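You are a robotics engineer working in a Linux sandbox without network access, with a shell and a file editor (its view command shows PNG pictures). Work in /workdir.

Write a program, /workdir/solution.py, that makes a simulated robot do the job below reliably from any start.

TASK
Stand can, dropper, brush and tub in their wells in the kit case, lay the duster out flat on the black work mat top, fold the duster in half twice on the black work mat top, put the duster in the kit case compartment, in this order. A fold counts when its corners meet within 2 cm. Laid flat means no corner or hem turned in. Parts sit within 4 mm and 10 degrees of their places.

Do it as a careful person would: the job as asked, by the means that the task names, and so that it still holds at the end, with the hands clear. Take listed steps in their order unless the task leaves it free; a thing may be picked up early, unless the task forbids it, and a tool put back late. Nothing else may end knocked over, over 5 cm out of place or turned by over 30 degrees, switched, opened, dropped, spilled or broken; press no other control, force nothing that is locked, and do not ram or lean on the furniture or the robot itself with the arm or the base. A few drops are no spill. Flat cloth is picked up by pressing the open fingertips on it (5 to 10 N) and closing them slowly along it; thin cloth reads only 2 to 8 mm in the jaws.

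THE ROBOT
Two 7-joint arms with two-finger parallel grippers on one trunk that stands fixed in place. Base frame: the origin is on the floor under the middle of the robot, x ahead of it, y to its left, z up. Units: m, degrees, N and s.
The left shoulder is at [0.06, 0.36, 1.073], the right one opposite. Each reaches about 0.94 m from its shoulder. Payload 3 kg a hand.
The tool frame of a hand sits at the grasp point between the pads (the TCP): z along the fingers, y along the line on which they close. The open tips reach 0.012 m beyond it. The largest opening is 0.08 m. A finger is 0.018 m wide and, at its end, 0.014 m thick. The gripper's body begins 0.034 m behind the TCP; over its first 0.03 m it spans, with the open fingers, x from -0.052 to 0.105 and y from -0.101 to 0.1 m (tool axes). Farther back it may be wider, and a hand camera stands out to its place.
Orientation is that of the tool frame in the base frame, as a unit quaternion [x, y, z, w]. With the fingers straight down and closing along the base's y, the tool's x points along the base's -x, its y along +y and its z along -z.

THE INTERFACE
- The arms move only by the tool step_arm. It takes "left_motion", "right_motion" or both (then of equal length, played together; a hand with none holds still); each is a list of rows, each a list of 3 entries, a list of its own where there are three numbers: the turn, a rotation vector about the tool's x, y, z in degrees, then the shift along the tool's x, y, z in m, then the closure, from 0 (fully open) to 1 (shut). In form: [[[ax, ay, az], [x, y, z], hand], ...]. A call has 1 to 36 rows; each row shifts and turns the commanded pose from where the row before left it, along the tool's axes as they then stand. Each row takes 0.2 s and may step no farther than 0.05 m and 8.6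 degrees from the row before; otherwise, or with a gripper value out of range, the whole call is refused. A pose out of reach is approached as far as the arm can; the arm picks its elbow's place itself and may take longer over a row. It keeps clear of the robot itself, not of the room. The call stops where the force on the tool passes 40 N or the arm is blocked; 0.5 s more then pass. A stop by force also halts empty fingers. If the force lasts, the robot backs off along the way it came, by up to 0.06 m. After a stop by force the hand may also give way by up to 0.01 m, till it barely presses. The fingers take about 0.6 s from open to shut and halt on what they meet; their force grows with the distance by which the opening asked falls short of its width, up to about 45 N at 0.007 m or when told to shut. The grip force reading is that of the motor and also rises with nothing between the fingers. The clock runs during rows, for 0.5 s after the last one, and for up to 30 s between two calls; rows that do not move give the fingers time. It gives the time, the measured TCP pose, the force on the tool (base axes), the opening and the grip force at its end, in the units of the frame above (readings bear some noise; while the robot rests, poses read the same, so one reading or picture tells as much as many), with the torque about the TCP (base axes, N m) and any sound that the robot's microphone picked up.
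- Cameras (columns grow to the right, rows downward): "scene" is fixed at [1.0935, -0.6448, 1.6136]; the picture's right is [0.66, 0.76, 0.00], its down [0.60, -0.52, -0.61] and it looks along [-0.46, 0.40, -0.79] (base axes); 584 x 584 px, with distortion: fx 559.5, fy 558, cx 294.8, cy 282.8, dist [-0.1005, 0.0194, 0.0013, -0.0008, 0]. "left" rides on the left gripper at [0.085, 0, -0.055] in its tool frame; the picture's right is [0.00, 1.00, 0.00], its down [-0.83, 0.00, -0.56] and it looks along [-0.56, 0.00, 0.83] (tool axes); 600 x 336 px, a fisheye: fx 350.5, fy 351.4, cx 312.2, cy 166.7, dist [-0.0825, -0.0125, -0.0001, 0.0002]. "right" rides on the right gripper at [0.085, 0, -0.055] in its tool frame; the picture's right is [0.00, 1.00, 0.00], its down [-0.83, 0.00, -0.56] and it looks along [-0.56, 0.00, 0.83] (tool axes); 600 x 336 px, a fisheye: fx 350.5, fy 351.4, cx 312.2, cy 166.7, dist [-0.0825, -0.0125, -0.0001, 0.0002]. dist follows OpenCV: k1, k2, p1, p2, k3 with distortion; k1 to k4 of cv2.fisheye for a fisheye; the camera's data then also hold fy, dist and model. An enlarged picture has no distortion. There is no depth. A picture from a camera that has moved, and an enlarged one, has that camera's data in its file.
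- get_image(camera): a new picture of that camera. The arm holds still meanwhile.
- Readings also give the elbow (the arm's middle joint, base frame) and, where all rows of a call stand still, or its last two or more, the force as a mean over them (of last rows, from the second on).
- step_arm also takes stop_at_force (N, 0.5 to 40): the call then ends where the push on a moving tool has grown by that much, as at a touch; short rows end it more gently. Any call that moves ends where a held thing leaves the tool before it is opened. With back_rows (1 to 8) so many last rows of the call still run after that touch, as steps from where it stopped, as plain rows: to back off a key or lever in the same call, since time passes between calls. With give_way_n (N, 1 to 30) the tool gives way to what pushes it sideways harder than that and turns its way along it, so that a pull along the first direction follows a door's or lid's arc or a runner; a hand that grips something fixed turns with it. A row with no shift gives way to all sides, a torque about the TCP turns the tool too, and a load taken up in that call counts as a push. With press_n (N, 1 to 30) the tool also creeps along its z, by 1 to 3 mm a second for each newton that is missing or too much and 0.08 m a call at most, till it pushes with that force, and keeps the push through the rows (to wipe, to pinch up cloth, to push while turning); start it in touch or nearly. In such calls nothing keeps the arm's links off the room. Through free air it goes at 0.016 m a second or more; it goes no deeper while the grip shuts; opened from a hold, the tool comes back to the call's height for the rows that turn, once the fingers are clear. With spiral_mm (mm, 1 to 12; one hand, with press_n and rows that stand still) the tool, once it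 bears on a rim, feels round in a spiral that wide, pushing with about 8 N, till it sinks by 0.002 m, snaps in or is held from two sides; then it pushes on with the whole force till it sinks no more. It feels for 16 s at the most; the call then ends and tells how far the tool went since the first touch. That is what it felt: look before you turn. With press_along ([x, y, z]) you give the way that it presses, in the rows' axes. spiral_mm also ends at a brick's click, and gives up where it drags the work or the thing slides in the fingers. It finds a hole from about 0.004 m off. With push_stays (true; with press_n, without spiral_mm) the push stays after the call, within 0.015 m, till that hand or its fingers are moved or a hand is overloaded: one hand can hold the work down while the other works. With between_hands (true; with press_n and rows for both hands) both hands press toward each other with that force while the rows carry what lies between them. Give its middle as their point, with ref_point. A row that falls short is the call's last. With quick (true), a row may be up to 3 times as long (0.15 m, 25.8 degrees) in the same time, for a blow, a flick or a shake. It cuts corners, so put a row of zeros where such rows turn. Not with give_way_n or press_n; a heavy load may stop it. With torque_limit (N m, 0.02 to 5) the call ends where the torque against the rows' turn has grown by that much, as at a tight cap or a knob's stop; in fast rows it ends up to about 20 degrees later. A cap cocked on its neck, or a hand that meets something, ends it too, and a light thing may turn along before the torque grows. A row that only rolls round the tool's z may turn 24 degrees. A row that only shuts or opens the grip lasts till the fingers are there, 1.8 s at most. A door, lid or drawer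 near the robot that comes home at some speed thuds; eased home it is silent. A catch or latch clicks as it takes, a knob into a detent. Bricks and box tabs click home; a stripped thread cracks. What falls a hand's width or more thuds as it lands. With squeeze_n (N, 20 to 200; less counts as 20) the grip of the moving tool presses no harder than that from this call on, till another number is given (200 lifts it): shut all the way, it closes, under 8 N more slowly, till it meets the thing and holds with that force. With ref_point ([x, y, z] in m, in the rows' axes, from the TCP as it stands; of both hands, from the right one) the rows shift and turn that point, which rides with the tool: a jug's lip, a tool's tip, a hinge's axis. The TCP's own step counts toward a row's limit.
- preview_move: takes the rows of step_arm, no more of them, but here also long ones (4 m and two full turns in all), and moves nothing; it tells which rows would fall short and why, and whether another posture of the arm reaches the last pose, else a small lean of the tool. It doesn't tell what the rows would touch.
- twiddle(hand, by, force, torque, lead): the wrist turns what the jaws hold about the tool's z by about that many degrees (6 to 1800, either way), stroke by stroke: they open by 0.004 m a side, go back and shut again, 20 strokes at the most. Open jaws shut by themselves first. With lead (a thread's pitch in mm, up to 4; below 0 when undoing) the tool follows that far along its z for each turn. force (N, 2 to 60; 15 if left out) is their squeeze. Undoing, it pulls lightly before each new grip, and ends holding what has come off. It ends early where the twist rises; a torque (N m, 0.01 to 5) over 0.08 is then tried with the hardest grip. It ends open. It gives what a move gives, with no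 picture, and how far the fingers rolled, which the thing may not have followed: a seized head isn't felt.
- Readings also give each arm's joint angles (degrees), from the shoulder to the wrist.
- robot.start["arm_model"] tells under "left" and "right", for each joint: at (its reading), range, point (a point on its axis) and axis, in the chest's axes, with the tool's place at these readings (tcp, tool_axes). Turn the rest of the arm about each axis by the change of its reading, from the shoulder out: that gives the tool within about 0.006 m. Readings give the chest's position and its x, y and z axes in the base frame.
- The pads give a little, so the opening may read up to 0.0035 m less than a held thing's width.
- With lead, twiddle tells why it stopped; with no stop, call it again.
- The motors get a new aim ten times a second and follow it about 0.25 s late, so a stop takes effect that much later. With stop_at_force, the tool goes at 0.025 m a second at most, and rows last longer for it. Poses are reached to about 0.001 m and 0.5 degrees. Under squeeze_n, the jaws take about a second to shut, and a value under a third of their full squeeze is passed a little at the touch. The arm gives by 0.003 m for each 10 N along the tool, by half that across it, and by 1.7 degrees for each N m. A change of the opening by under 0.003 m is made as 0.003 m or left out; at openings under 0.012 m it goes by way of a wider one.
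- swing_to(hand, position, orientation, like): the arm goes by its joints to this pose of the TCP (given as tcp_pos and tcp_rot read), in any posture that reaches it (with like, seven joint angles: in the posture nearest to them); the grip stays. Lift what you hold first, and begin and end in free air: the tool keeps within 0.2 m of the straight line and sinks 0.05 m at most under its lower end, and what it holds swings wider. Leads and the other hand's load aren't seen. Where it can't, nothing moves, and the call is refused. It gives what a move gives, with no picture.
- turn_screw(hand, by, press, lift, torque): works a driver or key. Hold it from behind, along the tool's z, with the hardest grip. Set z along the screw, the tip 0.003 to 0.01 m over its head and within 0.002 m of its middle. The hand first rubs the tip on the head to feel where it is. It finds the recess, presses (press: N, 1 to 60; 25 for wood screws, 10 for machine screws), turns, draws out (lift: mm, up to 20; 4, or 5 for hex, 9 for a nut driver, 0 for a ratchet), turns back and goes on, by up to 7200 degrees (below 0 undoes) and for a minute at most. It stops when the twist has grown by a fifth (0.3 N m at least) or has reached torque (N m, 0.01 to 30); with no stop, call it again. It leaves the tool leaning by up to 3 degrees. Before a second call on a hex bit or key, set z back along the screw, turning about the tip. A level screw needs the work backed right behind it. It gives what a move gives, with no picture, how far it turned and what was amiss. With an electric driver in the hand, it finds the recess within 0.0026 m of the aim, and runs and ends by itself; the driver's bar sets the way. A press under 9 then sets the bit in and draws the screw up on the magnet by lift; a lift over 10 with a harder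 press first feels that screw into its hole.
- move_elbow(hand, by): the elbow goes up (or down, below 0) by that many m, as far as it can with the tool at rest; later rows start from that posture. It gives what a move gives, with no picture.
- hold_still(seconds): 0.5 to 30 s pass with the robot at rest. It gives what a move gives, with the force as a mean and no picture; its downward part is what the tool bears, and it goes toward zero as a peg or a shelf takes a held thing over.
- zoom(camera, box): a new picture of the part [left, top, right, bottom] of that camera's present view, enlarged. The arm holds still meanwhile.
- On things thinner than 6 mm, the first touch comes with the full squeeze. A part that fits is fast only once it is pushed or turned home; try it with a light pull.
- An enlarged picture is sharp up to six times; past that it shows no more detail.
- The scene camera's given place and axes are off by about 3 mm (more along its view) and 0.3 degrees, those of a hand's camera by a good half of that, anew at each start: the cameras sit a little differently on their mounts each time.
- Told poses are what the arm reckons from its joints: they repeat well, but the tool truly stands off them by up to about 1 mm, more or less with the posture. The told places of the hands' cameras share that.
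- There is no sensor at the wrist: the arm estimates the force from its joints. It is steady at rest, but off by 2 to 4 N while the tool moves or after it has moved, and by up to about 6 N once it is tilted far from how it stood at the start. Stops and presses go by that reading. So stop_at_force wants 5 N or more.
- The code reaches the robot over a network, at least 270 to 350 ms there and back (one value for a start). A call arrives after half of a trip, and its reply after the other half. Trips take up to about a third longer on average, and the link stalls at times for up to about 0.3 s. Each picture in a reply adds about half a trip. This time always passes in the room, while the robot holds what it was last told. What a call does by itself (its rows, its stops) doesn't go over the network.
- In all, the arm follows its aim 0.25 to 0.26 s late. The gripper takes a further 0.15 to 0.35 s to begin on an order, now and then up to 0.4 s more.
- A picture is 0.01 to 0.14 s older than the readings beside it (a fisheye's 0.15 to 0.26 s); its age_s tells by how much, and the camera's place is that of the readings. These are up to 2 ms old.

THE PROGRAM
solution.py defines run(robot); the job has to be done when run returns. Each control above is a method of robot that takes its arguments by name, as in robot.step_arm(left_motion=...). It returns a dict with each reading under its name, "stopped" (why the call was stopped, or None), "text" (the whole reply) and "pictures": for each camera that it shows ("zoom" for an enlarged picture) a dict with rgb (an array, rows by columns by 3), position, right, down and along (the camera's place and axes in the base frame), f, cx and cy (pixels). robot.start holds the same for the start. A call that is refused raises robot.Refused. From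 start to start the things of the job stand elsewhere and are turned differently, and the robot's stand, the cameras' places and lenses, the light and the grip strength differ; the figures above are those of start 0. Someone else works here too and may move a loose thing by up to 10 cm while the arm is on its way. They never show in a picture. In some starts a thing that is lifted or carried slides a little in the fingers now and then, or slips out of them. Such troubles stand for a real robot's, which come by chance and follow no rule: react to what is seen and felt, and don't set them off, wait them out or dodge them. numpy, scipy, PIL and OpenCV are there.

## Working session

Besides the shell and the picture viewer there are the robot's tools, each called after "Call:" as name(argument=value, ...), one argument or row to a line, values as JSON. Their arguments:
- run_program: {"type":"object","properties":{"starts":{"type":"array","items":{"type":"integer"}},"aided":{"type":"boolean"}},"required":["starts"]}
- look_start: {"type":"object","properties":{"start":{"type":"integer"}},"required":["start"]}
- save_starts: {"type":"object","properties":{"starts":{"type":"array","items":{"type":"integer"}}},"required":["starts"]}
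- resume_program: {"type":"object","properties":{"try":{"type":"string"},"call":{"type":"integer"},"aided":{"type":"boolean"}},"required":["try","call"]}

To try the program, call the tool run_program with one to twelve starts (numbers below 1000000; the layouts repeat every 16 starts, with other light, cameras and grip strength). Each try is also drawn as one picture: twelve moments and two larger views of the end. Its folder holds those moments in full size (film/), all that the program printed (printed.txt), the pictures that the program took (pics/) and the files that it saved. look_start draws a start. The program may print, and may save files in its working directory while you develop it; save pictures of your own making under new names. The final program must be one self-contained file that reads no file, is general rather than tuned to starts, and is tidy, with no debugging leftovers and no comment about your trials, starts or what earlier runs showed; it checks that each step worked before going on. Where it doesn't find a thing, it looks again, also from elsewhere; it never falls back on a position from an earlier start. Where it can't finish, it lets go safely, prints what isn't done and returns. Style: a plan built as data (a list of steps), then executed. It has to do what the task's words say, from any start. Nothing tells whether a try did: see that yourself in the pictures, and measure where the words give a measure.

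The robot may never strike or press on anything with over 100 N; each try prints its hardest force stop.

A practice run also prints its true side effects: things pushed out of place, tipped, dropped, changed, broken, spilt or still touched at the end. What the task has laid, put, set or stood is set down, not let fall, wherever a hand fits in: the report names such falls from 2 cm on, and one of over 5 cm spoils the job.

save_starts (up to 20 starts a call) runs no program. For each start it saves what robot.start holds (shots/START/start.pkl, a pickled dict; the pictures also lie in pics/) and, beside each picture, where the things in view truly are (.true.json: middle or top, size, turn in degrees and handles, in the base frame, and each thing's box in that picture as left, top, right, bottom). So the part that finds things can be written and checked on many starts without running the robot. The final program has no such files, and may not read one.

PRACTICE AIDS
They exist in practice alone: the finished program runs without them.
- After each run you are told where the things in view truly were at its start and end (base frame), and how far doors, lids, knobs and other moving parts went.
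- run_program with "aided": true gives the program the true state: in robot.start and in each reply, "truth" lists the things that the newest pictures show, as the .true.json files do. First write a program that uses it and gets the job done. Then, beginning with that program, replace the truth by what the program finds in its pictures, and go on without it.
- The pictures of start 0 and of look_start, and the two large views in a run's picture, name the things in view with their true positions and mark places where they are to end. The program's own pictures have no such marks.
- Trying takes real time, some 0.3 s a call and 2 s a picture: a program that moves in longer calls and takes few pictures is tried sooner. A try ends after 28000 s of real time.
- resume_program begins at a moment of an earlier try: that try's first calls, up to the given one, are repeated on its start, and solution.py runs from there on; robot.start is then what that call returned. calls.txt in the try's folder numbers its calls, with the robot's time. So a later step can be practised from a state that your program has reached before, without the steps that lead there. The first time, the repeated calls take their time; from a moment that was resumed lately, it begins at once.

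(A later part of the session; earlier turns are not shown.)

```bash
cd /workdir; cat src/40_parts.py
```

```text
# ---------------------------------------------------------------- the bench

TRAVEL_Z = 0.93         # an empty hand passes over everything on the bench at this height
PARKED = {"left": Pose(np.array([0.45, 0.48, 1.05]), -45.0, opening=FULL_OPENING),
          "right": Pose(np.array([0.50, -0.45, 1.02]), 0.0, opening=FULL_OPENING)}


class Bench:
    """The robot at its bench, and where the case and the mat are."""

    def __init__(self, robot):
        self.arms = Arms(robot)
        self.eyes = Eyes(robot, self.arms)
        self.case = self.mat = None

    def has_bearings(self):
        return self.eyes.mount["right"] is not None

    def way_to(self, hand, pose):
        """The way of an empty hand to a pose, over everything."""
        return [end.raised_to(TRAVEL_Z) for end in (self.arms.pose[hand], pose) if end.at[2] < TRAVEL_Z] + [pose]

    def travel(self, hand, pose):
        self.arms.move({hand: self.way_to(hand, pose)}, step=0.048)

    def overviews(self):
        """Pictures of the whole bench, from one place after another."""
        yield View(self.eyes.first["scene"])
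        for hand in SHOULDERS:
            self.travel(hand, PARKED[hand].shifted([-0.15, 0, 0]))
        yield self.eyes.look("scene")
        for y in (-0.5, -0.15):
            self.travel("right", looking_at([0.75, y, TABLE_Z], 0.5, 0))
            yield self.eyes.look("right")

    def get_bearings(self):
        """Find the mat and the case, and seat the right hand's camera by the wells."""
        self.case = self.mat = None
        for view in self.overviews():
            self.case, self.mat = self.case or find_case(view), self.mat or find_mat(view)
            if self.case and self.mat:
                break
        else:
            raise Trouble("the mat or the case is not to be seen")
        self.travel("left", PARKED["left"])
        views = []
        for yaw, tilt, distance in ((90, 20, 0.28), (0, 0, 0.30), (0, 15, 0.22), (-90, 20, 0.26)):
            middle = self.case.to_base(0, 0, CASE_BLOCK_Z)
            self.travel("right", looking_at(middle, distance, yaw, (tilt, 0)))
            views.append(self.eyes.zoom("right", middle, 0.11 if views else 0.13))
            if len(views) == 1:
                self.case = find_case(views[0]) or self.case
        self.case, mount, on_rim = fit_wells(views, self.case)
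        if on_rim < 0.6:
            raise Trouble("the wells are not where they seemed to be")
        self.eyes.mount["right"] = mount

    def look_at_case(self):
        """Find the case anew from above; returns the picture."""
        for distance, radius in ((0.45, 0.2), (0.6, 0.3)):
            middle = self.case.to_base(*np.mean(CASE_OUTLINE, 0), CASE_RIM_Z)
            self.travel("right", looking_at(middle, distance, 0))
            view = self.eyes.zoom("right", middle, radius)
            case = follow_case(view, self.case)
            if case:
                self.case = case
                return view
        raise Trouble("the case is not to be seen")

    def clear_hands(self):
        """Open the hands where they are, and take them away from the bench."""
        arms = self.arms
        for hand, parked in PARKED.items():
            arms.play({hand: [arms.pose[hand].opened(min(arms.width(hand) + 0.01, FULL_OPENING))]})
            arms.play({hand: self.way_to(hand, parked)}, step=0.048)

    def ground(self, around, reach):
        """Points of whatever a thing may rest on near a place."""
        points = grid(np.subtract(around[:2], reach), np.add(around[:2], reach), 0.0015, TABLE_Z).reshape(-1, 3)
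        points[np.abs(self.mat.from_base(points)).max(1) < MAT_SIDE / 2, 2] = MAT_Z
        for box, z in ((CASE_OUTLINE, CASE_FLOOR_Z), (CASE_BLOCK, CASE_BLOCK_Z)):
            points[within(self.case.from_base(points), box), 2] = z
        return points


# ---------------------------------------------------------------- standing the parts in their wells

LOOK_Z = 0.862          # no point of a hand is lower than this while it looks at a part
WELL_DEPTH = CASE_BLOCK_Z - CASE_FLOOR_Z
LOOKOUTS = ((-0.05, 0.16, -90, 12), (-0.05, 0.16, 90, 12), (-0.05, 0.0, 0, 10), (-0.05, 0.42, 0, 10),
            (0.15, 0.1, 0, 25), (-0.05, -0.2, 0, 10))       # x and y in the case's frame, the hand's yaw and tilt
TAPS = [radius * heading(a) for radius, step in ((0, 360), (0.0015, 60), (0.003, 40)) for a in range(0, 360, step)]


def grip_point(part, foot, axis):
    """Where the jaws take a part: by its top, but with the fingertips clear of the table."""
    point = foot + axis * part.grip_height
    return np.r_[point[:2], max(point[2], MAT_Z + 0.017)]


def grips(part, foot, axis, tilt, opening):
    """The poses that hold a part, the fingers tilted that much against its axis; below zero, with the camera on top."""
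    upright = range(-100, 131, 10) if tilt >= 0 else range(140, 201, 10)
    for azimuth in upright if stands(axis) else [a for a in bearing(axis) + [0, 360] if -150 < a < 215]:
        pose = Pose(grip_point(part, foot, axis), azimuth, tilt * heading(azimuth)[:2], opening)
        yield pose if stands(axis) else pose.tipped(UP, axis)


def backed_off(pose):
    """The pose drawn back along the fingers till the whole hand is above the tallest part."""
    lowest = clearance(pose, np.zeros((0, 3))) + MAT_Z
    return pose.shifted(pose.pointing * max(LOOK_Z - lowest, 0.045) / pose.pointing[2])


def rate_grip(pose, obstacles):
    """How good a grip pose is: room around the hand on its way in counts most."""
    if pose.pointing[2] > -0.5 or min(reach_left("right", end) for end in (pose, backed_off(pose))) < 0:
        return -1.0
    room = min(clearance(pose.toward(backed_off(pose), share), obstacles) for share in (0, 0.3, 0.6))
    return min(room, 0.012) + 0.1 * min(reach_left("right", pose), 0.02) - 0.00001 * abs(pose.yaw - 15)


class Parts:
    """Finds the parts and stands them in their wells with the right hand."""

    def __init__(self, bench):
        self.bench, self.arms, self.eyes = bench, bench.arms, bench.eyes
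        self.spots = {}         # foot and axis of each part
        self.seated = []
        self.unsure = set()     # parts that may have fallen over
        self.hold = None        # foot and axis, in the tool frame, of the part in the hand

    def well(self, part):
        return self.bench.case.to_base(0, part.well_y, CASE_FLOOR_Z)

    def is_seated(self, part):
        return part in self.seated

    def loose(self):
        return [part for part in PARTS if part not in self.seated]

    def obstacles(self, but):
        spots = {**self.spots, **{part: (self.well(part), UP) for part in self.seated}}
        return np.concatenate([case_skin(self.bench.case)]
                              + [part_skin(part, *spot) for part, spot in spots.items() if part is not but])

    def note(self, view, parts, around, reach):
        """Note those of the parts that a picture shows near a place, and return them."""
        ground, found = self.bench.ground(around, reach), []
        for part in parts:
            known = self.spots.get(part)
            spot = (find_fallen_part if known is None and part in self.unsure else find_part)(view, part, ground)
            if spot:
                found.append(part)
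                if known is None or np.linalg.norm(spot[0] - known[0]) > 0.008:
                    self.spots[part] = spot
        return found

    def survey(self, wanted):
        """Look from several sides till all loose parts are found, and farther off till the wanted one is."""
        self.spots = {}
        for k, (x, y, yaw, tilt) in enumerate(LOOKOUTS):
            middle = self.bench.case.to_base(x, y, TABLE_Z + 0.03)
            self.bench.travel("right", looking_at(middle, 0.42, yaw, tilt * heading(yaw)[:2]))
            for side in (-0.11, 0.11):
                missing = [part for part in self.loose() if part not in self.spots]
                if not missing or k > 2 and wanted not in missing:
                    return
                self.note(self.eyes.zoom("right", middle + side * heading(yaw + 90), 0.19), missing, middle, 0.35)
            if len(self.spots) == len(self.loose()):
                return
        if wanted not in self.spots:
            self.unsure.add(wanted)
            raise Trouble(f"the {wanted.name} is not to be seen")

    def goals(self, part):
        """Where to take a part, and with which tilts: to its well; else to the mat, upright or at least lying handily."""
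        rest, tilts = self.bench.mat.to_base(-0.02, -0.04, MAT_Z), (0, 10, 20, 25, 30, 38)
        return [((self.well(part), UP), tilts), ((rest, UP), tilts + (-35, -50, -58)),
                ((rest + part.radius * UP, heading(130)), (90, 75))]

    def plan_grip(self, part):
        """The pose that takes a part, the one that puts it down with that grip, and its foot and axis there; or None."""
        obstacles = self.obstacles(part)
        for goal, tilts in self.goals(part):
            options = []
            for tilt in tilts:
                picks, places = (sorted(((rate_grip(pose, obstacles), pose) for pose in
                                         grips(part, *spot, tilt, part.grip_width + slack)), key=lambda rated: -rated[0])[:3]
                                 for spot, slack in ((self.spots[part], 0.018), (goal, 0.008)))
                options += [(min(a, b) + 0.2 * (a + b) - 0.00004 * abs(tilt), pick, place)
                            for a, pick in picks for b, place in places if a > 0.001 and b > 0.002]
            for _, pick, place in sorted(options, key=lambda option: -option[0])[:12]:
                way = [*self.bench.way_to("right", backed_off(pick)), pick, pick.shifted(0.07 * UP),
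                       place.shifted(0.07 * UP), place, backed_off(place)]
                if self.arms.can_follow("right", way):
                    return pick, place, goal
        return None

    def roll_clear(self, part):
        """Roll a lying part, under the shut fingertips, toward the side where it has more room."""
        obstacles = self.obstacles(part)
        foot, axis = self.spots.pop(part)
        middle, across = foot + axis * part.height * 0.35, unit(np.cross(UP, axis))
        side = max((across, -across), key=lambda way: cKDTree(obstacles).query(middle + 0.035 * way)[0])

        def rating(pose):
            return min(rate_grip(pose.shifted(way * side), obstacles) for way in (0, 0.036))

        pose = max((Pose(middle + (part.radius + 0.012) * UP - 0.008 * side, yaw) for yaw in range(-130, 200, 10)), key=rating)
        if rating(pose) < 0.003:
            raise Trouble(f"there is no room to roll the {part.name}")
        self.bench.travel("right", backed_off(pose))
        self.arms.move({"right": [pose.shifted(0.008 * UP)]}, step=0.005, stop_at_force=7)
        self.arms.play({"right": [pose.shifted(-0.004 * UP)]}, step=0.002, stop_at_force=5)
        self.arms.play({"right": [self.arms.pose["right"].shifted(0.036 * side)]}, step=0.003, press_n=5)

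    def look_at_lying(self, part):
        """Measure a part that seems to lie from close by, and from another side."""
        foot, axis = self.spots.pop(part)
        middle = foot + axis * part.height / 2
        self.bench.travel("right", looking_at(middle, 0.3, 0 if abs(axis[0]) < 0.7 else 70))
        self.note(self.eyes.zoom("right", middle, 0.1), [part], middle, 0.1)

    def look_from_grip(self, part, pick):
        """Measure a standing part from before its grip; returns the grip, or None if things are not as planned."""
        self.bench.travel("right", backed_off(pick))
        before = dict(self.spots)
        if part in self.note(self.eyes.look("right"), list(before), pick.at, 0.16):
            foot, axis = self.spots[part]
            view = self.eyes.zoom("right", foot + axis * part.height / 2, 0.65 * part.height)
            for shift, lean in ((0.01, 0.01), (0.003, 0.05)):
                foot, axis, quality = fit_part(view, part, foot, axis, (shift, shift, 0.0005), lean)
            if quality > 0.5:
                self.spots[part] = (foot, axis)
                pick = replace(pick, at=grip_point(part, foot, axis))
                undisturbed = all(self.spots[other] is spot for other, spot in before.items() if other is not part)
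                roomy = undisturbed or rate_grip(pick, self.obstacles(part)) > 0.004
                return pick if roomy and np.linalg.norm(foot - before[part][0]) < 0.012 else None
            self.unsure.add(part)
        del self.spots[part]
        return None

    def line_up(self, part):
        """Find a part and bring the hand before it; returns what `plan_grip` does."""
        for _ in range(5):
            if part not in self.spots:
                self.survey(part)
            if not stands(self.spots[part][1]):
                self.look_at_lying(part)
            if part not in self.spots:
                continue
            plan = self.plan_grip(part)
            if stands(self.spots[part][1]):
                if plan is None:
                    del self.spots[part]
                    raise Trouble(f"there is no room to take the {part.name}")
                pick = self.look_from_grip(part, plan[0])
                if pick:
                    return pick, *plan[1:]
            elif plan:
                self.bench.travel("right", backed_off(plan[0]))
                return plan
            else:
                self.roll_clear(part)
        raise Trouble(f"the {part.name} cannot be made out")

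    def held(self, pose, hold):
        """Foot and axis, in the base frame, of a part that a hand at a pose holds."""
        return pose.at + pose.turn.apply(hold[0]), pose.turn.apply(hold[1])

    def measure_held(self, part, hold):
        """The foot and axis of the held part in the tool frame, starting from an earlier measure; None if unseen."""
        pose = self.arms.pose["right"]
        foot, axis = self.held(pose, hold)
        view = self.eyes.zoom("right", foot + axis * part.grip_height * 0.45, 0.6 * part.grip_height + 0.015)
        fits = [fit_part(view, part, foot - axis * sunk, axis, (0.004, 0.004, 0.006), 0.1, (0, part.grip_height - 0.012))
                for sunk in (0, 0.005, 0.01, -0.005)]
        foot, axis, quality = max(fits, key=lambda fit: fit[2])
        return pose.turn.inv().apply([foot - pose.at, axis]) if quality > 0.5 else None

    def take(self, part, pick):
        """Grip a part. Returns by how much the camera misjudges its foot and axis in the jaws."""
        arms = self.arms
        foot, axis = self.spots.pop(part)
        self.unsure.add(part)
        arms.move({"right": [pick.toward(backed_off(pick), 0.75)]}, step=0.02)
        arms.move({"right": [pick]}, step=0.005, stop_at_force=7)
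        arms.move({"right": [pick.opened(0)]})
        if abs(arms.width("right") - part.grip_width) > 0.007:
            raise Trouble(f"the {part.name} is not in the jaws")
        pose = arms.pose["right"]
        self.hold = pose.turn.inv().apply([foot - pose.at, axis])
        self.hold[0, 1] = -self.hold[1, 1] * part.grip_height       # the jaws centre it
        seen = self.measure_held(part, self.hold)
        return np.zeros((2, 3)) if seen is None else seen - self.hold

    def carry(self, part, goal):
        """Carry the part in the hand to a pose, no higher than needed: straight, or round the wells."""
        start, obstacles = self.arms.pose["right"], self.obstacles(part)
        nearest, aside = cKDTree(obstacles), -0.07 * heading(self.bench.case.yaw)

        def clear(way):
            poses = [a.toward(b, share) for a, b in zip(way, way[1:]) for share in np.linspace(0, 1, 13)]
            skin = np.concatenate([part_skin(part, *self.held(pose, self.hold)) for pose in poses])
            return skin[:, 2].min() > MAT_Z + 0.012 and nearest.query(skin)[0].min() > 0.014 and all(
                clearance(pose, obstacles) > 0.012 for pose in poses)

        ways = ([pose.raised_to(z) for pose in (start, *via, goal)]
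                for z in np.arange(max(start.at[2], goal.at[2]), 1.0, 0.01)
                for via in ([], [goal.shifted(aside)], [start.shifted(aside), goal.shifted(aside)]))
        way = next(filter(clear, ways), [start.raised_to(1.0), goal.raised_to(1.0)])
        self.arms.move({"right": [*way, goal]}, step=0.03)

    def seat(self, foot, axis):
        """The pose, turned as little as may be, that brings the held part to a foot and an axis."""
        pose = self.arms.pose["right"]
        pose = pose.tipped(pose.turn.apply(self.hold[1]), axis)
        return replace(pose, at=foot - pose.turn.apply(self.hold[0]))

    def refit_case(self, view):
        """Follow a small shift of the case by the rims of its empty wells; tells whether they were found."""
        known = self.bench.case
        for shift, enough in [(np.zeros(3), 0.3)] + [(0.009 * heading(a), 0.55) for a in range(0, 360, 60)]:
            case, _, on_rim = fit_wells([view], replace(known, origin=known.origin + shift[:2]), self.loose(),
                                        self.eyes.mount["right"])
            if on_rim > enough and abs(case.yaw - known.yaw) < 4:
                self.bench.case = case
                return True
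        return False

    def tap_into_well(self, seat):
        """Let the held part down to its seat; where it meets the rim, try again a little to the side."""
        arms = self.arms
        arms.move({"right": [seat.shifted((WELL_DEPTH + 0.02) * UP)]}, step=0.02)
        for offset in TAPS:
            aim, now = seat.shifted(offset), arms.pose["right"]
            over = aim.shifted((WELL_DEPTH + 0.006) * UP)
            arms.move({"right": [now.raised_to(max(over.at[2], now.at[2])), over]}, step=0.02)
            if not arms.play({"right": [aim.shifted((WELL_DEPTH - 0.009) * UP)]}, step=0.002, stop_at_force=7):
                arms.play({"right": [aim.shifted(-0.006 * UP)]}, step=0.003, stop_at_force=7)
            if arms.pose["right"].at[2] < seat.at[2] + 0.009:
                return True
        arms.move({"right": [seat.shifted((WELL_DEPTH + 0.035) * UP)]})
        return False

    def lower_into_well(self, part, misjudged):
        """Line the held part up with its well by sight, and let it down till it stands on the well's floor."""
        seen = self.measure_held(part, self.hold + misjudged)
        if seen is not None and (np.linalg.norm(seen - misjudged - self.hold, axis=1) > (0.003, 0.04)).any():
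            self.hold = seen - misjudged        # it has slid in the jaws
        view = self.eyes.look("right")
        in_sight = view.shows([self.well(other) + WELL_DEPTH * UP for other in self.loose() if other is not part] or
                              [self.well(part) + WELL_DEPTH * UP], border=25).mean()
        if not self.refit_case(view) and in_sight > 0.6:
            raise Trouble("the wells are not where they were")
        if not self.tap_into_well(self.seat(self.well(part), UP)):
            raise Trouble(f"the {part.name} does not go into its well")

    def set_down(self, part, place, goal):
        """Carry the held part to the mat and lower it there."""
        self.carry(part, place.shifted(0.02 * UP))
        self.arms.play({"right": [self.seat(*goal).shifted(rise * UP) for rise in (0.015, -0.008)]},
                       step=0.002, stop_at_force=6)
        self.let_go()
        self.spots[part] = goal

    def let_go(self):
        self.hold = None
        opened = self.arms.pose["right"].opened(self.arms.width("right") + 0.01)
        self.arms.move({"right": [opened]})
        self.arms.play({"right": [backed_off(opened)]}, step=0.015)

    def check_wells(self):
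        """Look at the row of wells and note which parts sit in theirs."""
        middle = self.bench.case.to_base(0, 0, CASE_BLOCK_Z + 0.03)
        self.bench.travel("right", looking_at(middle, 0.27, self.bench.case.yaw, (15, 0)))
        view = self.eyes.zoom("right", middle, 0.12)
        empty = [part for part in PARTS if not fills_well(view, part, self.well(part))]
        self.seated = [part for part in PARTS if part not in empty]
        if empty:
            self.refit_case(view)
        self.seated = [part for part in self.seated if sits_at(view, part, self.well(part))]

    def stand(self, part):
        """Take a part and stand it in its well, by way of the mat where no grip suits both ends."""
        for _ in range(4):
            pick, place, goal = self.line_up(part)
            misjudged = self.take(part, pick)
            if np.allclose(goal[0], self.well(part)):
                self.carry(part, place.opened(0).shifted(0.06 * UP))
                self.lower_into_well(part, misjudged)
                self.let_go()
                self.check_wells()
                return
            self.set_down(part, place.opened(0), goal)

    def recover(self, part):
        """After a mishap: set down what the hand still holds, and find the case again."""
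        self.arms.read(self.arms.robot.hold_still(seconds=1.0))
        pose = self.arms.pose["right"]
        if self.hold is not None and self.arms.width("right") > 0.005:
            axis, rest = self.held(pose, self.hold)[1], self.goals(part)[1][0][0]
            goal = (rest, UP) if axis[2] > 0.5 else (rest + part.radius * UP, unit(axis * [1, 1, 0]))
            self.set_down(part, self.seat(*goal), goal)
        else:
            self.let_go()
        self.bench.look_at_case()
        self.check_wells()
```

```bash
cd /workdir; cat src/10_view.py src/20_find.py src/25_outline.py
```

```text
# ---------------------------------------------------------------- pictures

class View:
    """A picture with its camera. `mount` corrects the camera's seat: a turn, then a shift, in its own axes."""

    def __init__(self, picture, mount=None):
        self.picture = picture
        self.rgb = picture["rgb"].astype(np.float32)
        self.focal = np.array([picture["f"], picture.get("fy", picture["f"])], float)
        self.middle = np.array([picture["cx"], picture["cy"]], float)
        self.dist = picture.get("dist")
        self.fisheye = picture.get("model") == "fisheye"
        self.seat(mount)

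    def seat(self, mount):
        told = np.array([self.picture[k] for k in ("right", "down", "along")], float).T
        self.axes, self.origin = told, np.array(self.picture["position"], float)
        if mount is not None:
            self.axes = told @ Rotation.from_rotvec(mount[:3]).as_matrix()
            self.origin = self.origin + told @ mount[3:]

    def project(self, points):
        """Pixels of points (..., 3); far outside the picture for what the lens cannot see."""
        local = (np.asarray(points, float) - self.origin) @ self.axes
        flat = local[..., :2] / np.maximum(local[..., 2:], 1e-6)
        r2 = (flat ** 2).sum(-1, keepdims=True)
        k = self.dist
        if k is not None and self.fisheye:
            r = np.sqrt(r2) + 1e-12
            t = np.arctan(r)
            flat = flat * t * np.polyval([k[3], k[2], k[1], k[0], 1], t * t) / r
        elif k is not None:
            tangential = np.array([k[3], k[2]])
            flat = flat * (np.polyval([k[4], k[1], k[0], 1], r2) + 2 * (flat @ tangential)[..., None]) + r2 * tangential
        return np.where(r2 < (6.0 if self.fisheye else 2.0), self.middle + self.focal * flat, -1e4)

    def shows(self, points, border=1):
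        pixels = self.project(points)
        return ((pixels >= border) & (pixels <= np.array(self.rgb.shape[1::-1]) - 1 - border)).all(-1)

    def sample(self, points, image=None):
        """The picture (or a map of its size) at points; zero outside."""
        image = self.rgb if image is None else image
        pixels = self.project(points).astype(np.float32)
        listed = pixels.reshape(-1, 2)
        padded = np.resize(listed, (-(-len(listed) // 512), 512, 2))
        values = cv2.remap(image, padded, None, cv2.INTER_LINEAR)
        return values.reshape(-1, *image.shape[2:])[:len(listed)].reshape(pixels.shape[:-1] + image.shape[2:])


def grid(low, high, step, z):
    """Points of a level plane; the first index runs along x, the second along y."""
    x, y = np.meshgrid(*(np.arange(a, b, step) for a, b in zip(low, high)), indexing="ij")
    return np.stack([x, y, np.full_like(x, z)], -1)


def heading(degrees):
    return np.array([np.cos(np.radians(degrees)), np.sin(np.radians(degrees)), 0.0])


def bearing(v):
    return np.degrees(np.arctan2(v[1], v[0]))


def unit(v):
    return v / max(np.linalg.norm(v), 1e-12)


def ramp(x, low, high):
    return np.clip((x - low) / (high - low), 0.0, 1.0)


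# Each colour is a box in (log red/green, log blue/green, log brightness).
COLOURS = {
    "red": ((0.42, 9), (-0.45, 9), (0, 9)),
    "blue": ((-9, -0.22), (0.16, 9), (0, 9)),
    "leaf": ((-9, -0.36), (-9, -0.15), (0, 9)),
    "wood": ((0.03, 0.38), (-0.62, -0.20), (3.5, 9)),
    "black": ((-0.12, 0.22), (-0.22, 0.04), (0, 4.1)),
    "label": ((-0.16, 0.14), (-0.18, 0.16), (4.1, 9)),
    "table": ((-0.34, -0.10), (-0.27, -0.02), (4.2, 9)),
    "mat": ((-0.15, 0.07), (-0.03, 0.20), (3.5, 4.65)),
    "yellow": ((0.0, 0.46), (-9, -0.30), (3.0, 9)),
}


def colour_map(view, colour):
    """How well each pixel fits a colour, from 0 to 1."""
    logs = np.log(cv2.GaussianBlur(view.rgb, (0, 0), 0.7) + 8)
    features = (logs[..., 0] - logs[..., 1], logs[..., 2] - logs[..., 1], logs.mean(-1))
    fit = np.ones(logs.shape[:2], np.float32)
    for value, (low, high), soft in zip(features, COLOURS[colour], (0.05, 0.05, 0.15)):
        fit *= ramp(value, low - soft, low + soft) * (1 - ramp(value, high - soft, high + soft))
    return fit


# ---------------------------------------------------------------- the case and the mat

@dataclass
class Frame:
    """A level frame on the table."""
    origin: np.ndarray
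    yaw: float

    def to_base(self, x, y, z):
        x, y = np.asarray(x)[..., None], np.asarray(y)[..., None]
        return np.r_[self.origin, z] + x * heading(self.yaw) + y * heading(self.yaw + 90)

    def from_base(self, points):
        offset = np.asarray(points)[..., :2] - self.origin
        return np.stack([offset @ heading(self.yaw)[:2], offset @ heading(self.yaw + 90)[:2]], -1)


def within(xy, box, margin=0.0):
    return ((xy >= np.add(box[0], margin)) & (xy <= np.subtract(box[1], margin))).all(-1)


def match_pattern(view, image, z, pattern, radius, yaws, step):
    """The frame at which a level pattern (values and mask over its own x, y) fits an image best, and the fit."""
    plane = grid(np.subtract(BENCH[0], 0.1), np.add(BENCH[1], 0.1), step, z)
    flat = view.sample(plane, image)
    cells = grid((-radius, -radius), (radius + step / 2, radius + step / 2), step, z)
    middle = len(cells) // 2
    best = (None, -1.0)
    for yaw in yaws:
        values, mask = pattern(Frame(np.zeros(2), yaw).from_base(cells))
        mask = (mask / mask.sum()).astype(np.float32)
        values = values - (values * mask).sum()
        values = (values / np.sqrt((values ** 2 * mask).sum()) * mask).astype(np.float32)
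        product, mean, square = (cv2.matchTemplate(a, b, cv2.TM_CCORR)
                                 for a, b in ((flat, values), (flat, mask), (flat ** 2, mask)))
        fit = product / np.sqrt(np.maximum(square - mean ** 2, 0) + 0.003)
        i, j = np.unravel_index(fit.argmax(), fit.shape)
        if fit[i, j] > best[1]:
            best = (Frame(plane[i + middle, j + middle, :2], float(yaw)), float(fit[i, j]))
    return best


def find_case(view):
    """The case, roughly, by its pale block with the four dark wells."""
    def pattern(xy):
        values = within(xy, CASE_BLOCK).astype(float)
        for part in PARTS:
            values[np.hypot(xy[..., 0], xy[..., 1] - part.well_y) < part.well_radius] = 0
        return values, within(xy, ((-0.075, -0.103), CASE_OUTLINE[1]))

    brightness = np.log(view.rgb.mean(-1) + 8)
    case, fit = match_pattern(view, brightness, CASE_BLOCK_Z, pattern, 0.132, range(-180, 180, 6), 0.003)
    return case if fit > 0.45 else None


def follow_case(view, case):
    """The case, roughly, by its outline on the green table, whatever it holds."""
    def pattern(xy):
        xy = xy + middle
        return within(xy, CASE_OUTLINE).astype(float), within(xy, CASE_OUTLINE, -0.025) & ~within(xy, CASE_OUTLINE, 0.03)

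    middle = np.mean(CASE_OUTLINE, 0)
    found, fit = match_pattern(view, -colour_map(view, "table"), CASE_RIM_Z, pattern, 0.201,
                               case.yaw + np.arange(-30, 31, 2), 0.003)
    return replace(found, origin=found.to_base(*-middle, 0)[:2]) if fit > 0.6 else None


def find_mat(view):
    """The mat, roughly: a dark square on the green table."""
    def pattern(xy):
        size = np.abs(xy).max(-1)
        return (size < MAT_SIDE / 2).astype(float), (size < MAT_SIDE / 2 + 0.02) & (size > MAT_SIDE / 2 - 0.04)

    darkness = colour_map(view, "mat") - colour_map(view, "table")
    mat, fit = match_pattern(view, darkness, MAT_Z, pattern, 0.272, range(-45, 45, 3), 0.004)
    return mat if fit > 0.5 else None


def edge_offsets(view, points, normals, span, rising=False):
    """How far along each normal the clearest edge lies, and its strength (zero where none is seen)."""
    offsets = np.linspace(-span, span, 61)
    lines = points[:, None] + normals[:, None] * offsets[:, None]
    slope = ndimage.gaussian_filter1d(np.sqrt(view.sample(lines)), 0.0004 / (span / 30), axis=1, order=1,
                                      mode="nearest") / (span / 30) * 0.001
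    strength = slope.sum(-1) / np.sqrt(3) if rising else np.linalg.norm(slope, axis=-1)
    peak = (strength * (1 - 0.5 * (offsets / span) ** 2)).argmax(1)
    seen = view.shows(lines).all(1) & (peak > 1) & (peak < len(offsets) - 2)
    return offsets[peak], np.where(seen, strength[np.arange(len(points)), peak], 0.0)


def fit_wells(views, case, wells=PARTS, mount=None):
    """Fit the case to the wells' rims; without a known mount, fit the camera's seat as well."""
    around = np.array([heading(a) for a in range(0, 360, 6)])
    start = np.r_[case.origin, np.radians(case.yaw), CASE_BLOCK_Z, np.zeros(6) if mount is None else mount]
    spread = np.r_[0.1, 0.1, 0.5 if mount is None else 0.1, 0.002, np.repeat([0.003, 0.002], 3) * (1 if mount is None else 1e-3)]

    def centres(x):
        for view in views:
            view.seat(x[4:])
        return Frame(x[:2], np.degrees(x[2])).to_base(np.zeros(len(wells)), [p.well_y for p in wells], x[3])

    def misfit(scaled):
        x = start + scaled * spread
        middles, errors = centres(x), [np.tile(scaled, 150)]
        for view, k, local in rays:
            ray = local @ view.axes.T
            hits = view.origin + ray * (x[3] - view.origin[2]) / ray[:, 2:]
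            errors.append((np.linalg.norm(hits - middles[k], axis=1) - wells[k].well_radius) / 0.0005)
        return np.concatenate(errors)

    scaled = np.zeros(len(start))
    for span in (0.007, 0.004, 0.002):
        middles, rays = centres(start + scaled * spread), []
        for view in views:
            for k, part in enumerate(wells):
                rim = middles[k] + around * part.well_radius
                offset, strength = edge_offsets(view, rim, around, span, rising=True)
                rays.append((view, k, ((rim + around * offset[:, None] - view.origin) @ view.axes)[strength > 0.3]))
        scaled = least_squares(misfit, scaled, loss="soft_l1" if span > 0.005 else "cauchy").x
    x = start + scaled * spread
    on_rim = (np.abs(misfit(scaled)[150 * len(start):]) < 1).sum() / (len(around) * len(views) * len(wells))
    return Frame(x[:2], np.degrees(x[2])), x[4:], on_rim


# ---------------------------------------------------------------- the parts

def stands(axis):
    return axis[2] > 0.9


def part_maps(view, part):
    return {colour: colour_map(view, colour) for colour in {band[2] for band in part.bands}}


def part_scores(view, maps, part, feet, axis):
    """How well the part's colours fit the picture with its foot at each of `feet`, from 0 to 1."""
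    sight = view.origin - feet - axis * part.height / 2
    sight /= np.linalg.norm(sight, axis=1, keepdims=True)
    steep = sight @ axis
    facing = sight - steep[:, None] * axis
    facing /= np.linalg.norm(facing, axis=1, keepdims=True) + 1e-9
    side = np.cross(axis, facing)

    def points(heights, radii, angles):
        h, r, a = (v.reshape(-1, 1) for v in np.broadcast_arrays(heights, radii, np.radians(angles)))
        return feet[:, None] + h * axis + r * (np.cos(a) * facing[:, None] + np.sin(a) * side[:, None])

    top = part.rings[-1][1]
    patches = [(part.bands[-1][2], points(part.height, 0.7 * top, np.arange(0, 360, 60)),
                points(part.height, top + 0.005, [120, 180, 240]), np.pi * top ** 2 * np.maximum(steep, 0))]
    for low, high, colour in part.bands:
        heights = np.linspace(low, high, 3)[:, None]
        radii = part.radius_at(heights)
        patches.append((colour, points(heights, radii, [-55, -20, 20, 55]), points(heights, radii + 0.005, [-90, 90]),
                        2 * radii.mean() * (high - low) * np.sqrt(1 - steep ** 2)))
    logs, total = 0.0, 1e-9
    for colour, skin, beside, area in patches:
        fit = view.sample(skin, maps[colour]).mean(1)
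        if colour == "label":
            fit = ramp(fit, -0.1, 0.7)
        fit = fit * (1 - (0.3 if colour == "label" else 0.9) * view.sample(beside, maps[colour]).mean(1))
        logs = logs + np.sqrt(area) * np.log(fit + 0.03)
        total = total + np.sqrt(area)
    return np.exp(logs / total)


def find_part(view, part, ground, lying=False):
    """The foot and axis of the part where it stands, or lies, on one of the ground's points; None if unseen."""
    maps = part_maps(view, part)
    marks = [((low + high) / 2, cv2.dilate(maps[colour], np.ones((5, 5), np.uint8)))
             for low, high, colour in part.bands if colour != "label"]
    if lying:
        ground = ground + part.radius * UP
        ground = ground[view.sample(ground, marks[0][1]) > 0.2]
    best = (0.5, None)
    for axis in [heading(a) for a in range(0, 360, 8)] if lying else [UP]:
        feet = ground - axis * marks[0][0] * lying
        for height, nearby in marks:
            if len(feet):
                facing = view.origin - feet
                facing -= np.outer(facing @ axis, axis)
                facing /= np.linalg.norm(facing, axis=1, keepdims=True) + 1e-9
                feet = feet[view.sample(feet + axis * height + facing * part.radius_at(height), nearby) > 0.2]
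        if len(feet):
            feet = feet[::len(feet) // (1000 if lying else 8000) + 1]
            scores = part_scores(view, maps, part, feet, axis)
            close = (scores >= 0.93 * scores.max()) & (np.linalg.norm(feet - feet[scores.argmax()], axis=1) < 0.01)
            best = max(best, (scores.max(), (feet[close].mean(0), axis)), key=lambda found: found[0])
    return best[1]


def part_outline(view, part, foot, axis, heights):
    """Points of the part's visible rings and sides between two heights, with the directions across them."""
    facing = view.origin - foot
    facing = unit(facing - facing @ axis * axis)
    side = np.cross(axis, facing)
    points, tangents = [], []
    for height, radius in part.rings:
        top_seen = height == part.height and (view.origin - foot) @ axis > height
        for a in np.radians(np.arange(-174, 180, 12) if top_seen else np.arange(-66, 67, 12)):
            points.append(foot + height * axis + radius * (np.cos(a) * facing + np.sin(a) * side))
            tangents.append(np.cos(a) * side - np.sin(a) * facing)
    distance = (view.origin - foot) @ facing
    for height in np.arange(0.003, part.height - 0.003, 0.002):
        radius = part.radius_at(height)
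        lean = radius / distance
        for sign in (-1, 1):
            points.append(foot + height * axis + radius * (lean * facing + sign * np.sqrt(1 - lean ** 2) * side))
            tangents.append(axis)
    points = np.array(points)
    normals = np.cross(tangents, points - view.origin)
    kept = np.abs((points - foot) @ axis - np.mean(heights)) <= np.ptp(heights) / 2 + 1e-6
    return points[kept], (normals / np.linalg.norm(normals, axis=1, keepdims=True))[kept]


def fit_part(view, part, foot, axis, shift, lean, heights=(0, 1), spans=(0.004, 0.002, 0.001)):
    """Refine a part's foot and axis by its edges. `shift` and `lean` tell how far they may be off."""
    first_foot, first_axis = foot, axis
    stiffness = 1 / np.r_[shift, [lean] * 3]
    for span in spans:
        points, normals = part_outline(view, part, foot, axis, heights)
        offset, strength = edge_offsets(view, points, normals, span)
        pivot = foot + axis * part.grip_height
        moved = np.r_[pivot - first_foot - first_axis * part.grip_height, np.cross(first_axis, axis)]
        rows = np.c_[normals, np.cross(points - pivot, normals)]
        change = np.zeros(6)
        for scale in span * np.array([1, 0.5, 0.25, 0.2, 0.2]):
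            weight = ramp(strength, 0.2, 1.2) / (1 + ((rows @ change - offset) / scale) ** 2) / 0.001 ** 2
            change = np.linalg.solve(rows.T * weight @ rows + np.diag(stiffness ** 2),
                                     rows.T * weight @ offset - stiffness ** 2 * moved)
        axis = Rotation.from_rotvec(change[3:]).apply(axis)
        foot = pivot + change[:3] - axis * part.grip_height
    on_edge = (np.abs(rows @ change - offset) < 0.0005) & (strength > 0.3)
    return foot, axis, on_edge.sum() / max(view.shows(points).sum(), 30)


def find_fallen_part(view, part, ground):
    """As `find_part` for a part that may stand or lie: its edges tell which."""
    fits = []
    for lying in (False, True):
        spot = find_part(view, part, ground, lying)
        if spot:
            for shift, lean in ((0.01, 0.01 + 0.15 * lying), (0.003, 0.1)):
                *spot, quality = fit_part(view, part, *spot, (shift, shift, 0.0005), lean)
            fits.append((quality, tuple(spot)))
    quality, spot = max(fits, key=lambda fit: fit[0], default=(0, None))
    return spot if quality > 0.55 else None


def fills_well(view, part, well):
    """Whether the part's colours show above its well."""
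    above = replace(part, bands=tuple(band for band in part.bands if band[0] > CASE_BLOCK_Z - CASE_FLOOR_Z))
    feet = grid(well[:2] - 0.006, well[:2] + 0.007, 0.002, well[2]).reshape(-1, 3)
    return part_scores(view, part_maps(view, above), above, feet, UP).max() > 0.5


def sits_at(view, part, well):
    """Whether the part's edges show it upright and all the way down in its well."""
    foot, axis, quality = fit_part(view, part, well, UP, (0.002, 0.002, 0.004), 0.05, (0.029, 1))
    off = foot + axis * part.height / 2 - well - UP * part.height / 2
    return quality > 0.45 and np.linalg.norm(off[:2]) < 0.006 and off[2] < 0.008 and axis[2] > np.cos(np.radians(8))


# ---------------------------------------------------------------- the duster

DUSTER_SIDE = 0.268
CLOTH_Z = 0.745


class Outline:
    """The duster seen from above: its rim, counter-clockwise, in steps of a millimetre."""

    def __init__(self, rim):
        self.rim = rim
        flat = rim[:, :2].astype(np.float32)
        moments = cv2.moments(flat)
        self.middle = np.array([moments["m10"] / moments["m00"], moments["m01"] / moments["m00"], CLOTH_Z])
        self.share = moments["m00"] / DUSTER_SIDE ** 2        # of the whole duster's area
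        self.hull = np.sort(cv2.convexHull(flat, returnPoints=False).ravel())

    def corner_indices(self):
        """The four points of the rim that span the largest quadrilateral."""
        x, y = self.rim[self.hull, :2].T
        spans = ((x[None, :, None] - x[:, None, None]) * (y - y[:, None, None])
                 - (y[None, :, None] - y[:, None, None]) * (x - x[:, None, None]))
        a, c = np.unravel_index(np.ptp(spans, axis=2).argmax(), spans.shape[:2])
        return np.sort(self.hull[[a, c, spans[a, c].argmin(), spans[a, c].argmax()]])

    def corners(self, forward=0.0):
        """Near left, near right, far right and far left, for one who faces along a heading."""
        corners = self.rim[self.corner_indices()]
        ways = np.array([heading(forward + a) for a in (135, 225, 315, 45)])
        return max((np.roll(corners, k, 0) for k in range(4)), key=lambda turned: (turned * ways).sum())

    def beside(self, point, millimetres):
        """The point of the rim that far on from another."""
        return self.rim[(np.linalg.norm(self.rim - point, axis=1).argmin() + millimetres) % len(self.rim)]

    def bluntest_corner(self):
        """The largest of the corners' angles."""
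        arms = [[unit(self.beside(corner, k) - corner) for k in (-22, 22)] for corner in self.corners()]
        return np.degrees(np.arccos(min(a @ b for a, b in arms)))

    def has_sides(self, short, long):
        """Whether two sides lie within one range of lengths and two within another."""
        corners = self.corners()
        sides = np.sort(np.linalg.norm(corners - np.roll(corners, 1, 0), axis=1))
        return all(low < side < high for side, (low, high) in zip(sides, (short, short, long, long)))


def find_duster(view, around, reach, step=0.001):
    """The outline of the largest yellow patch near a place, or None."""
    plane = grid(around[:2] - reach, around[:2] + reach, step, CLOTH_Z)
    mask = (view.sample(plane, colour_map(view, "yellow")) > 0.5).astype(np.uint8)
    mask = cv2.morphologyEx(mask, cv2.MORPH_CLOSE, np.ones((3, 3), np.uint8))
    patch = max(cv2.findContours(mask, cv2.RETR_EXTERNAL, cv2.CHAIN_APPROX_NONE)[0], key=cv2.contourArea, default=None)
    if patch is None or cv2.contourArea(patch) * step ** 2 < 0.08 * DUSTER_SIDE ** 2:
        return None
    rim = ndimage.gaussian_filter1d(plane[patch[:, 0, 1], patch[:, 0, 0]], 1.0, axis=0, mode="wrap")
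    along = np.cumsum(np.linalg.norm(rim - np.roll(rim, 1, 0), axis=1))
    return Outline(np.stack([np.interp(np.arange(0, along[-1], 0.001), along, v, period=along[-1]) for v in rim.T], -1))
```

```bash
cd /workdir; cat dev/x_all.py; cat dev/build.sh; cat dev/lg.sh; cat dev/res.sh; cat dev/x_res.py; cat dev/x_f10.py; ls; ls tries 2>/dev/null | tail -30
```

```text
import json
def rec(**k): log('REC', json.dumps(k, default=lambda v: np.round(v, 5).tolist()))
def mm(v): return str((np.array(v)*1000).round().astype(int).tolist()).replace(' ', '')
def maxd(C): return round(max(np.linalg.norm(p-q) for p in C for q in C)*1000)
def by_place(C): return [int(np.argmax(C[:, :2] @ d)) for d in ((-1,1), (-1,-1), (1,-1), (1,1))]
STATE = dict(order=[0,1,2,3], notes=[], stage='')
def own():
    t = TRUTH.get('duster'); return None if t is None else np.array(t['own_corners'])[STATE['order']]
_judge = Duster.judge
def judge(self, aim, around=None):
    _judge(self, aim, around); o = self.outline; C = own()
    log('   JUDGE', aim, self.stage, round(o.share, 3), round(o.bluntest_corner()), TRUTH.get('duster'))
    if C is None: return
    if aim == FLAT: STATE['order'] = by_place(np.array(TRUTH['duster']['own_corners']))
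    rec(stage=STATE['stage'], tag='done', aim=aim, got=self.stage, C=own(), Q=o.corners(), n=self.arms.robot.n)
    F = np.array([-heading(FOLD_HEADING), heading(FOLD_HEADING-90)]).T
    if aim == STRIP: STATE['notes'].append(f"f1 {mm((C[3]-C[0])@F)}{mm((C[2]-C[1])@F)}")
    if aim == SQUARE: STATE['notes'].append(f"f2 {maxd(C)} {mm((C-C.mean(0))@F)}")
    if aim == STOWED: STATE['notes'].append(f"end {maxd(C)}")
Duster.judge = judge
_lift = Hands.lift
def lift(self, *rises):
    if STATE['stage'].startswith('fold') and PROBE:
        _lift(self, rises[0]); rises = rises[1:]
        for c in SHOULDERS: self.arms.robot.get_image(camera=c)
        rec(stage=STATE['stage'], tag='lift', C=own(), **{h: self.arms.pose[h].at for h in SHOULDERS}, w=[self.arms.width(h) for h in SHOULDERS], n=self.arms.robot.n)
    _lift(self, *rises)
Hands.lift = lift
_pinch = Hands.pinch
def pinch(self, nips, *a, **k):
    try: _pinch(self, nips, *a, **k)
    finally:
        if STATE['stage'] in ('fold the duster again', 'put the duster in the compartment'): STATE['notes'].append('w' + '/'.join(f"{self.arms.width(h)*1e3:.1f}" for h in nips))
Hands.pinch = pinch
_bulges = Duster.bulges
def bulges(self, toward):
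    r = _bulges(self, toward); C = own()
    if r: STATE['notes'].append(f"bulge {maxd(C) if C is not None else ''}")
    return r
Duster.bulges = bulges
_plan = plan
def plan(bench):
    def wrap(step):
        def act():
            STATE['stage'] = step.name; log('=====', step.name, 'call', bench.arms.robot.n)
            try: step.act()
            except Exception as e:
                log('TROUBLE', traceback.format_exc() if not isinstance(e, Trouble) else e)
                raise Trouble(str(e).replace('; the commanded pose is now the measured one', '')[-70:]) if isinstance(e, Trouble) else e
        def recover():
            log('===== recover', step.name, 'call', bench.arms.robot.n); step.recover()
        return replace(step, act=act, recover=recover)
    return [wrap(s) for s in _plan(bench)]
_run = run
PROBE = True
def run(robot):
    try: _run(Spy(robot))
    except Exception as e:
        log(traceback.format_exc()); print('CRASH', repr(e)[:200])
    print(*STATE['notes'])
#!/bin/bash
# build.sh experiment.py
cd /workdir; cat src/[0-8]*.py dev/devtools.py "$@" > solution.py; python3 -m py_compile solution.py && rm -rf __pycache__
#!/bin/bash
# lg.sh run from-pattern [n]
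sed -n "/$2/,\$p" /workdir/runs/$1/log.txt | grep -E '^#|DUSTER|=====|TROUBLE|extra' | grep -v ' zoom \|get_image' | sed 's/real=[0-9]* //; s/,press_along=\[[^]]*\]//; s/; the commanded pose is now the measured one//; s/0\.\([0-9]\)/.\1/g; s/, /,/g' | cut -c1-${W:-200} | head -n ${3:-100}
#!/bin/bash
# res.sh "runA runB" experiment.py 'V = ...'  : harness for resumed runs; picks the mount by the scene camera's f
cd /workdir; { echo "KNOWN = {"; for r in $1; do echo "$(python3 -c "import json;print(round(json.load(open('runs/$r/pics/000_scene.json'))['f'],1))"): $(grep -m1 '^mount' runs/$r/log.txt | cut -c7-),"; done; echo "}"; echo "$3"; } > /tmp/known.py
bash dev/build.sh dev/x_all.py dev/x_res.py /tmp/known.py $2
def resumed(robot, stage):
    b = Bench(Spy(robot)); f = b.eyes.first['scene']['f']
    b.eyes.mount['right'] = np.array(KNOWN[min(KNOWN, key=lambda k: abs(k - f))])
    b.mat = Frame(np.array(TRUTH['black work mat top']['top'][:2]), 0); b.case = Frame(np.array(TRUTH['kit case compartment']['top'][:2]) + [0.124, 0], 0)
    D = Duster(b); D.stage = stage; around = D.on_mat(0, 0, MAT_Z)
    D.outline = find_duster(b.eyes.zoom('right', around, 0.2), around, 0.26)
    return b, D
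def local(D):
    C = own()[:, :2]; Q = D.outline.corners()[:, :2]; m = C.mean(0); Q = np.roll(Q, -np.linalg.norm(Q-m, axis=1).argmin(), 0)
    v = unit(Q[1]-Q[2]+Q[0]-Q[3]); return mm((C-m) @ np.array([[v[1], -v[0]], v]).T) + str(maxd(own()))
def run(robot):
    b = Bench(Spy(robot)); A = b.arms; H = Hands(A); f = round(b.eyes.first['scene']['f'], 1)
    for h in SHOULDERS: A.pose[h] = A.pose[h].opened(0)
    H.held = dict(A.pose); STATE['order'] = V['order'][list(KNOWN).index(min(KNOWN, key=lambda k: abs(k - f)))]; H.leeway = 0
    p = A.pose['right'].at.copy(); across = unit((A.pose['left'].at - p) * [1, 1, 0]); toward = heading(bearing(np.cross(UP, across)) - 10)
    F = np.array([-toward, np.cross(UP, toward), UP]).T; L = (DUSTER_SIDE - STRIP_GAP) / 2 + 0.005
    end = np.array([0.67, -0.235, 0.765])
    def show(tag):
        p = A.pose['right'].at
        b.eyes.look('left'); b.eyes.look('right'); print(tag, mm(((own() - np.r_[p[:2], 0.742]) @ F)[:, :2]), maxd(own()), [round(A.width(h) * 1e3, 1) for h in SHOULDERS], end='; ')
    if V['up']:
        H.lift(V['up']); A.play({h: [A.pose[h].opened(w) for w in [V['w']] * 3 + [0] * 4] for h in SHOULDERS})
    H.lift(0.04); show('lift'); H.lift(L + 0.03)
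    way = [H.placed(end - toward * back, end[2] + up, -10, -20 * toward) for back, up in trailing_drape(L)]
    H.carry(way[:1]); show('hang'); H.carry(way[1:], 0.018); show('draped')
dev
pics
runs
shots
solution.py
src
start0
```

```bash
cd /workdir; ls runs | grep 041; grep -E '=====|JUDGE|TROUBLE' runs/041_start1/log.txt | sed -n '/open the duster/,$p' | sed "s/'middle'/m/; s/'own_corners'/C/; s/0\.\([0-9]\)/.\1/g; s/, /,/g" | cut -c1-260 | head -50
```

```text
041_start1
041_start10
041_start11
041_start12
041_start13
041_start14
041_start15
041_start17
041_start5
041_start6
041_start7
041_start9
===== open the duster out on the mat call 118
   JUDGE 1 1 .79 96 {'name': 'duster','centre': [.804,-.143,.744],'corners': [[.888,-.279,.743],[.9,-.024,.747],[.707,.004,.743],[.671,-.26,.743]],'top_z': .759,C: [[.847,-.018,.75],[.847,-.283,.744],[.671,-.26,.743],[.707,.004,.743]],'lies_open': .81}
===== lay the duster flat call 131
   JUDGE 1 1 .988 99 {'name': 'duster','centre': [.75,-.136,.743],'corners': [[.619,-.269,.743],[.888,-.267,.743],[.885,-.001,.743],[.622,.0,.743]],'top_z': .749,C: [[.885,-.001,.743],[.888,-.267,.743],[.619,-.269,.743],[.622,.0,.743]],'lies_open': 1.0}
   JUDGE 2 1 .992 94 {'name': 'duster','centre': [.739,-.134,.743],'corners': [[.61,-.27,.743],[.88,-.262,.743],[.872,.003,.743],[.609,.001,.743]],'top_z': .749,C: [[.872,.003,.743],[.88,-.262,.743],[.61,-.27,.743],[.609,.001,.743]],'lies_open': 1.0}
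   JUDGE 2 1 .992 98 {'name': 'duster','centre': [.729,-.132,.743],'corners': [[.602,-.27,.743],[.872,-.257,.743],[.859,.008,.743],[.595,.0,.742]],'top_z': .75,C: [[.859,.008,.743],[.872,-.257,.743],[.602,-.27,.743],[.595,.0,.742]],'lies_open': 1.0}
===== recover lay the duster flat call 154
   JUDGE 0 0 .989 99 {'name': 'duster','centre': [.729,-.132,.743],'corners': [[.602,-.27,.743],[.872,-.257,.743],[.859,.008,.743],[.595,.0,.742]],'top_z': .75,C: [[.859,.008,.743],[.872,-.257,.743],[.602,-.27,.743],[.595,.0,.742]],'lies_open': 1.0}
===== open the duster out on the mat call 157
   JUDGE 1 1 .824 96 {'name': 'duster','centre': [.796,-.145,.744],'corners': [[.879,-.28,.753],[.897,-.017,.752],[.675,-.007,.748],[.666,-.272,.743]],'top_z': .764,C: [[.675,-.007,.748],[.666,-.272,.743],[.841,-.276,.745],[.859,-.013,.745]],'lies_open': .83}
===== lay the duster flat call 168
   JUDGE 1 1 .982 94 {'name': 'duster','centre': [.755,-.14,.743],'corners': [[.62,-.27,.743],[.884,-.273,.747],[.885,-.007,.743],[.62,-.003,.743]],'top_z': .75,C: [[.62,-.003,.743],[.62,-.27,.743],[.884,-.273,.747],[.885,-.007,.743]],'lies_open': 1.0}
   JUDGE 2 2 .99 96 {'name': 'duster','centre': [.746,-.14,.743],'corners': [[.61,-.272,.743],[.876,-.271,.747],[.875,-.006,.743],[.607,-.002,.743]],'top_z': .749,C: [[.607,-.002,.743],[.61,-.272,.743],[.876,-.271,.747],[.875,-.006,.743]],'lies_open': 1.0}
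===== fold the duster once call 185
TROUBLE the left hand has pinched .0 mm of cloth
===== recover fold the duster once call 188
   JUDGE 2 2 .974 94 {'name': 'duster','centre': [.748,-.14,.744],'corners': [[.617,-.273,.743],[.877,-.271,.747],[.874,-.004,.743],[.611,-.004,.743]],'top_z': .75,C: [[.611,-.004,.743],[.617,-.273,.743],[.877,-.271,.747],[.874,-.004,.743]],'lies_open': 1.0}
===== fold the duster once call 194
TROUBLE the left hand has pinched .0 mm of cloth
===== recover fold the duster once call 197
   JUDGE 2 2 .977 96 {'name': 'duster','centre': [.748,-.14,.744],'corners': [[.618,-.274,.743],[.878,-.27,.747],[.873,-.003,.743],[.609,-.005,.743]],'top_z': .749,C: [[.609,-.005,.743],[.618,-.274,.743],[.878,-.27,.747],[.873,-.003,.743]],'lies_open': 1.0}
===== fold the duster once call 203
TROUBLE the left hand has pinched .0 mm of cloth
===== recover fold the duster once call 206
   JUDGE 2 2 .978 94 {'name': 'duster','centre': [.748,-.14,.744],'corners': [[.618,-.274,.743],[.877,-.27,.747],[.873,-.004,.743],[.609,-.005,.743]],'top_z': .749,C: [[.609,-.005,.743],[.618,-.274,.743],[.877,-.27,.747],[.873,-.004,.743]],'lies_open': 1.0}
===== fold the duster once call 212
TROUBLE the left hand has pinched .0 mm of cloth
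===== recover fold the duster once call 215
   JUDGE 2 2 .977 96 {'name': 'duster','centre': [.748,-.14,.743],'corners': [[.618,-.274,.743],[.877,-.27,.747],[.873,-.004,.743],[.608,-.005,.743]],'top_z': .749,C: [[.608,-.005,.743],[.618,-.274,.743],[.877,-.27,.747],[.873,-.004,.743]],'lies_open': 1.0}
```

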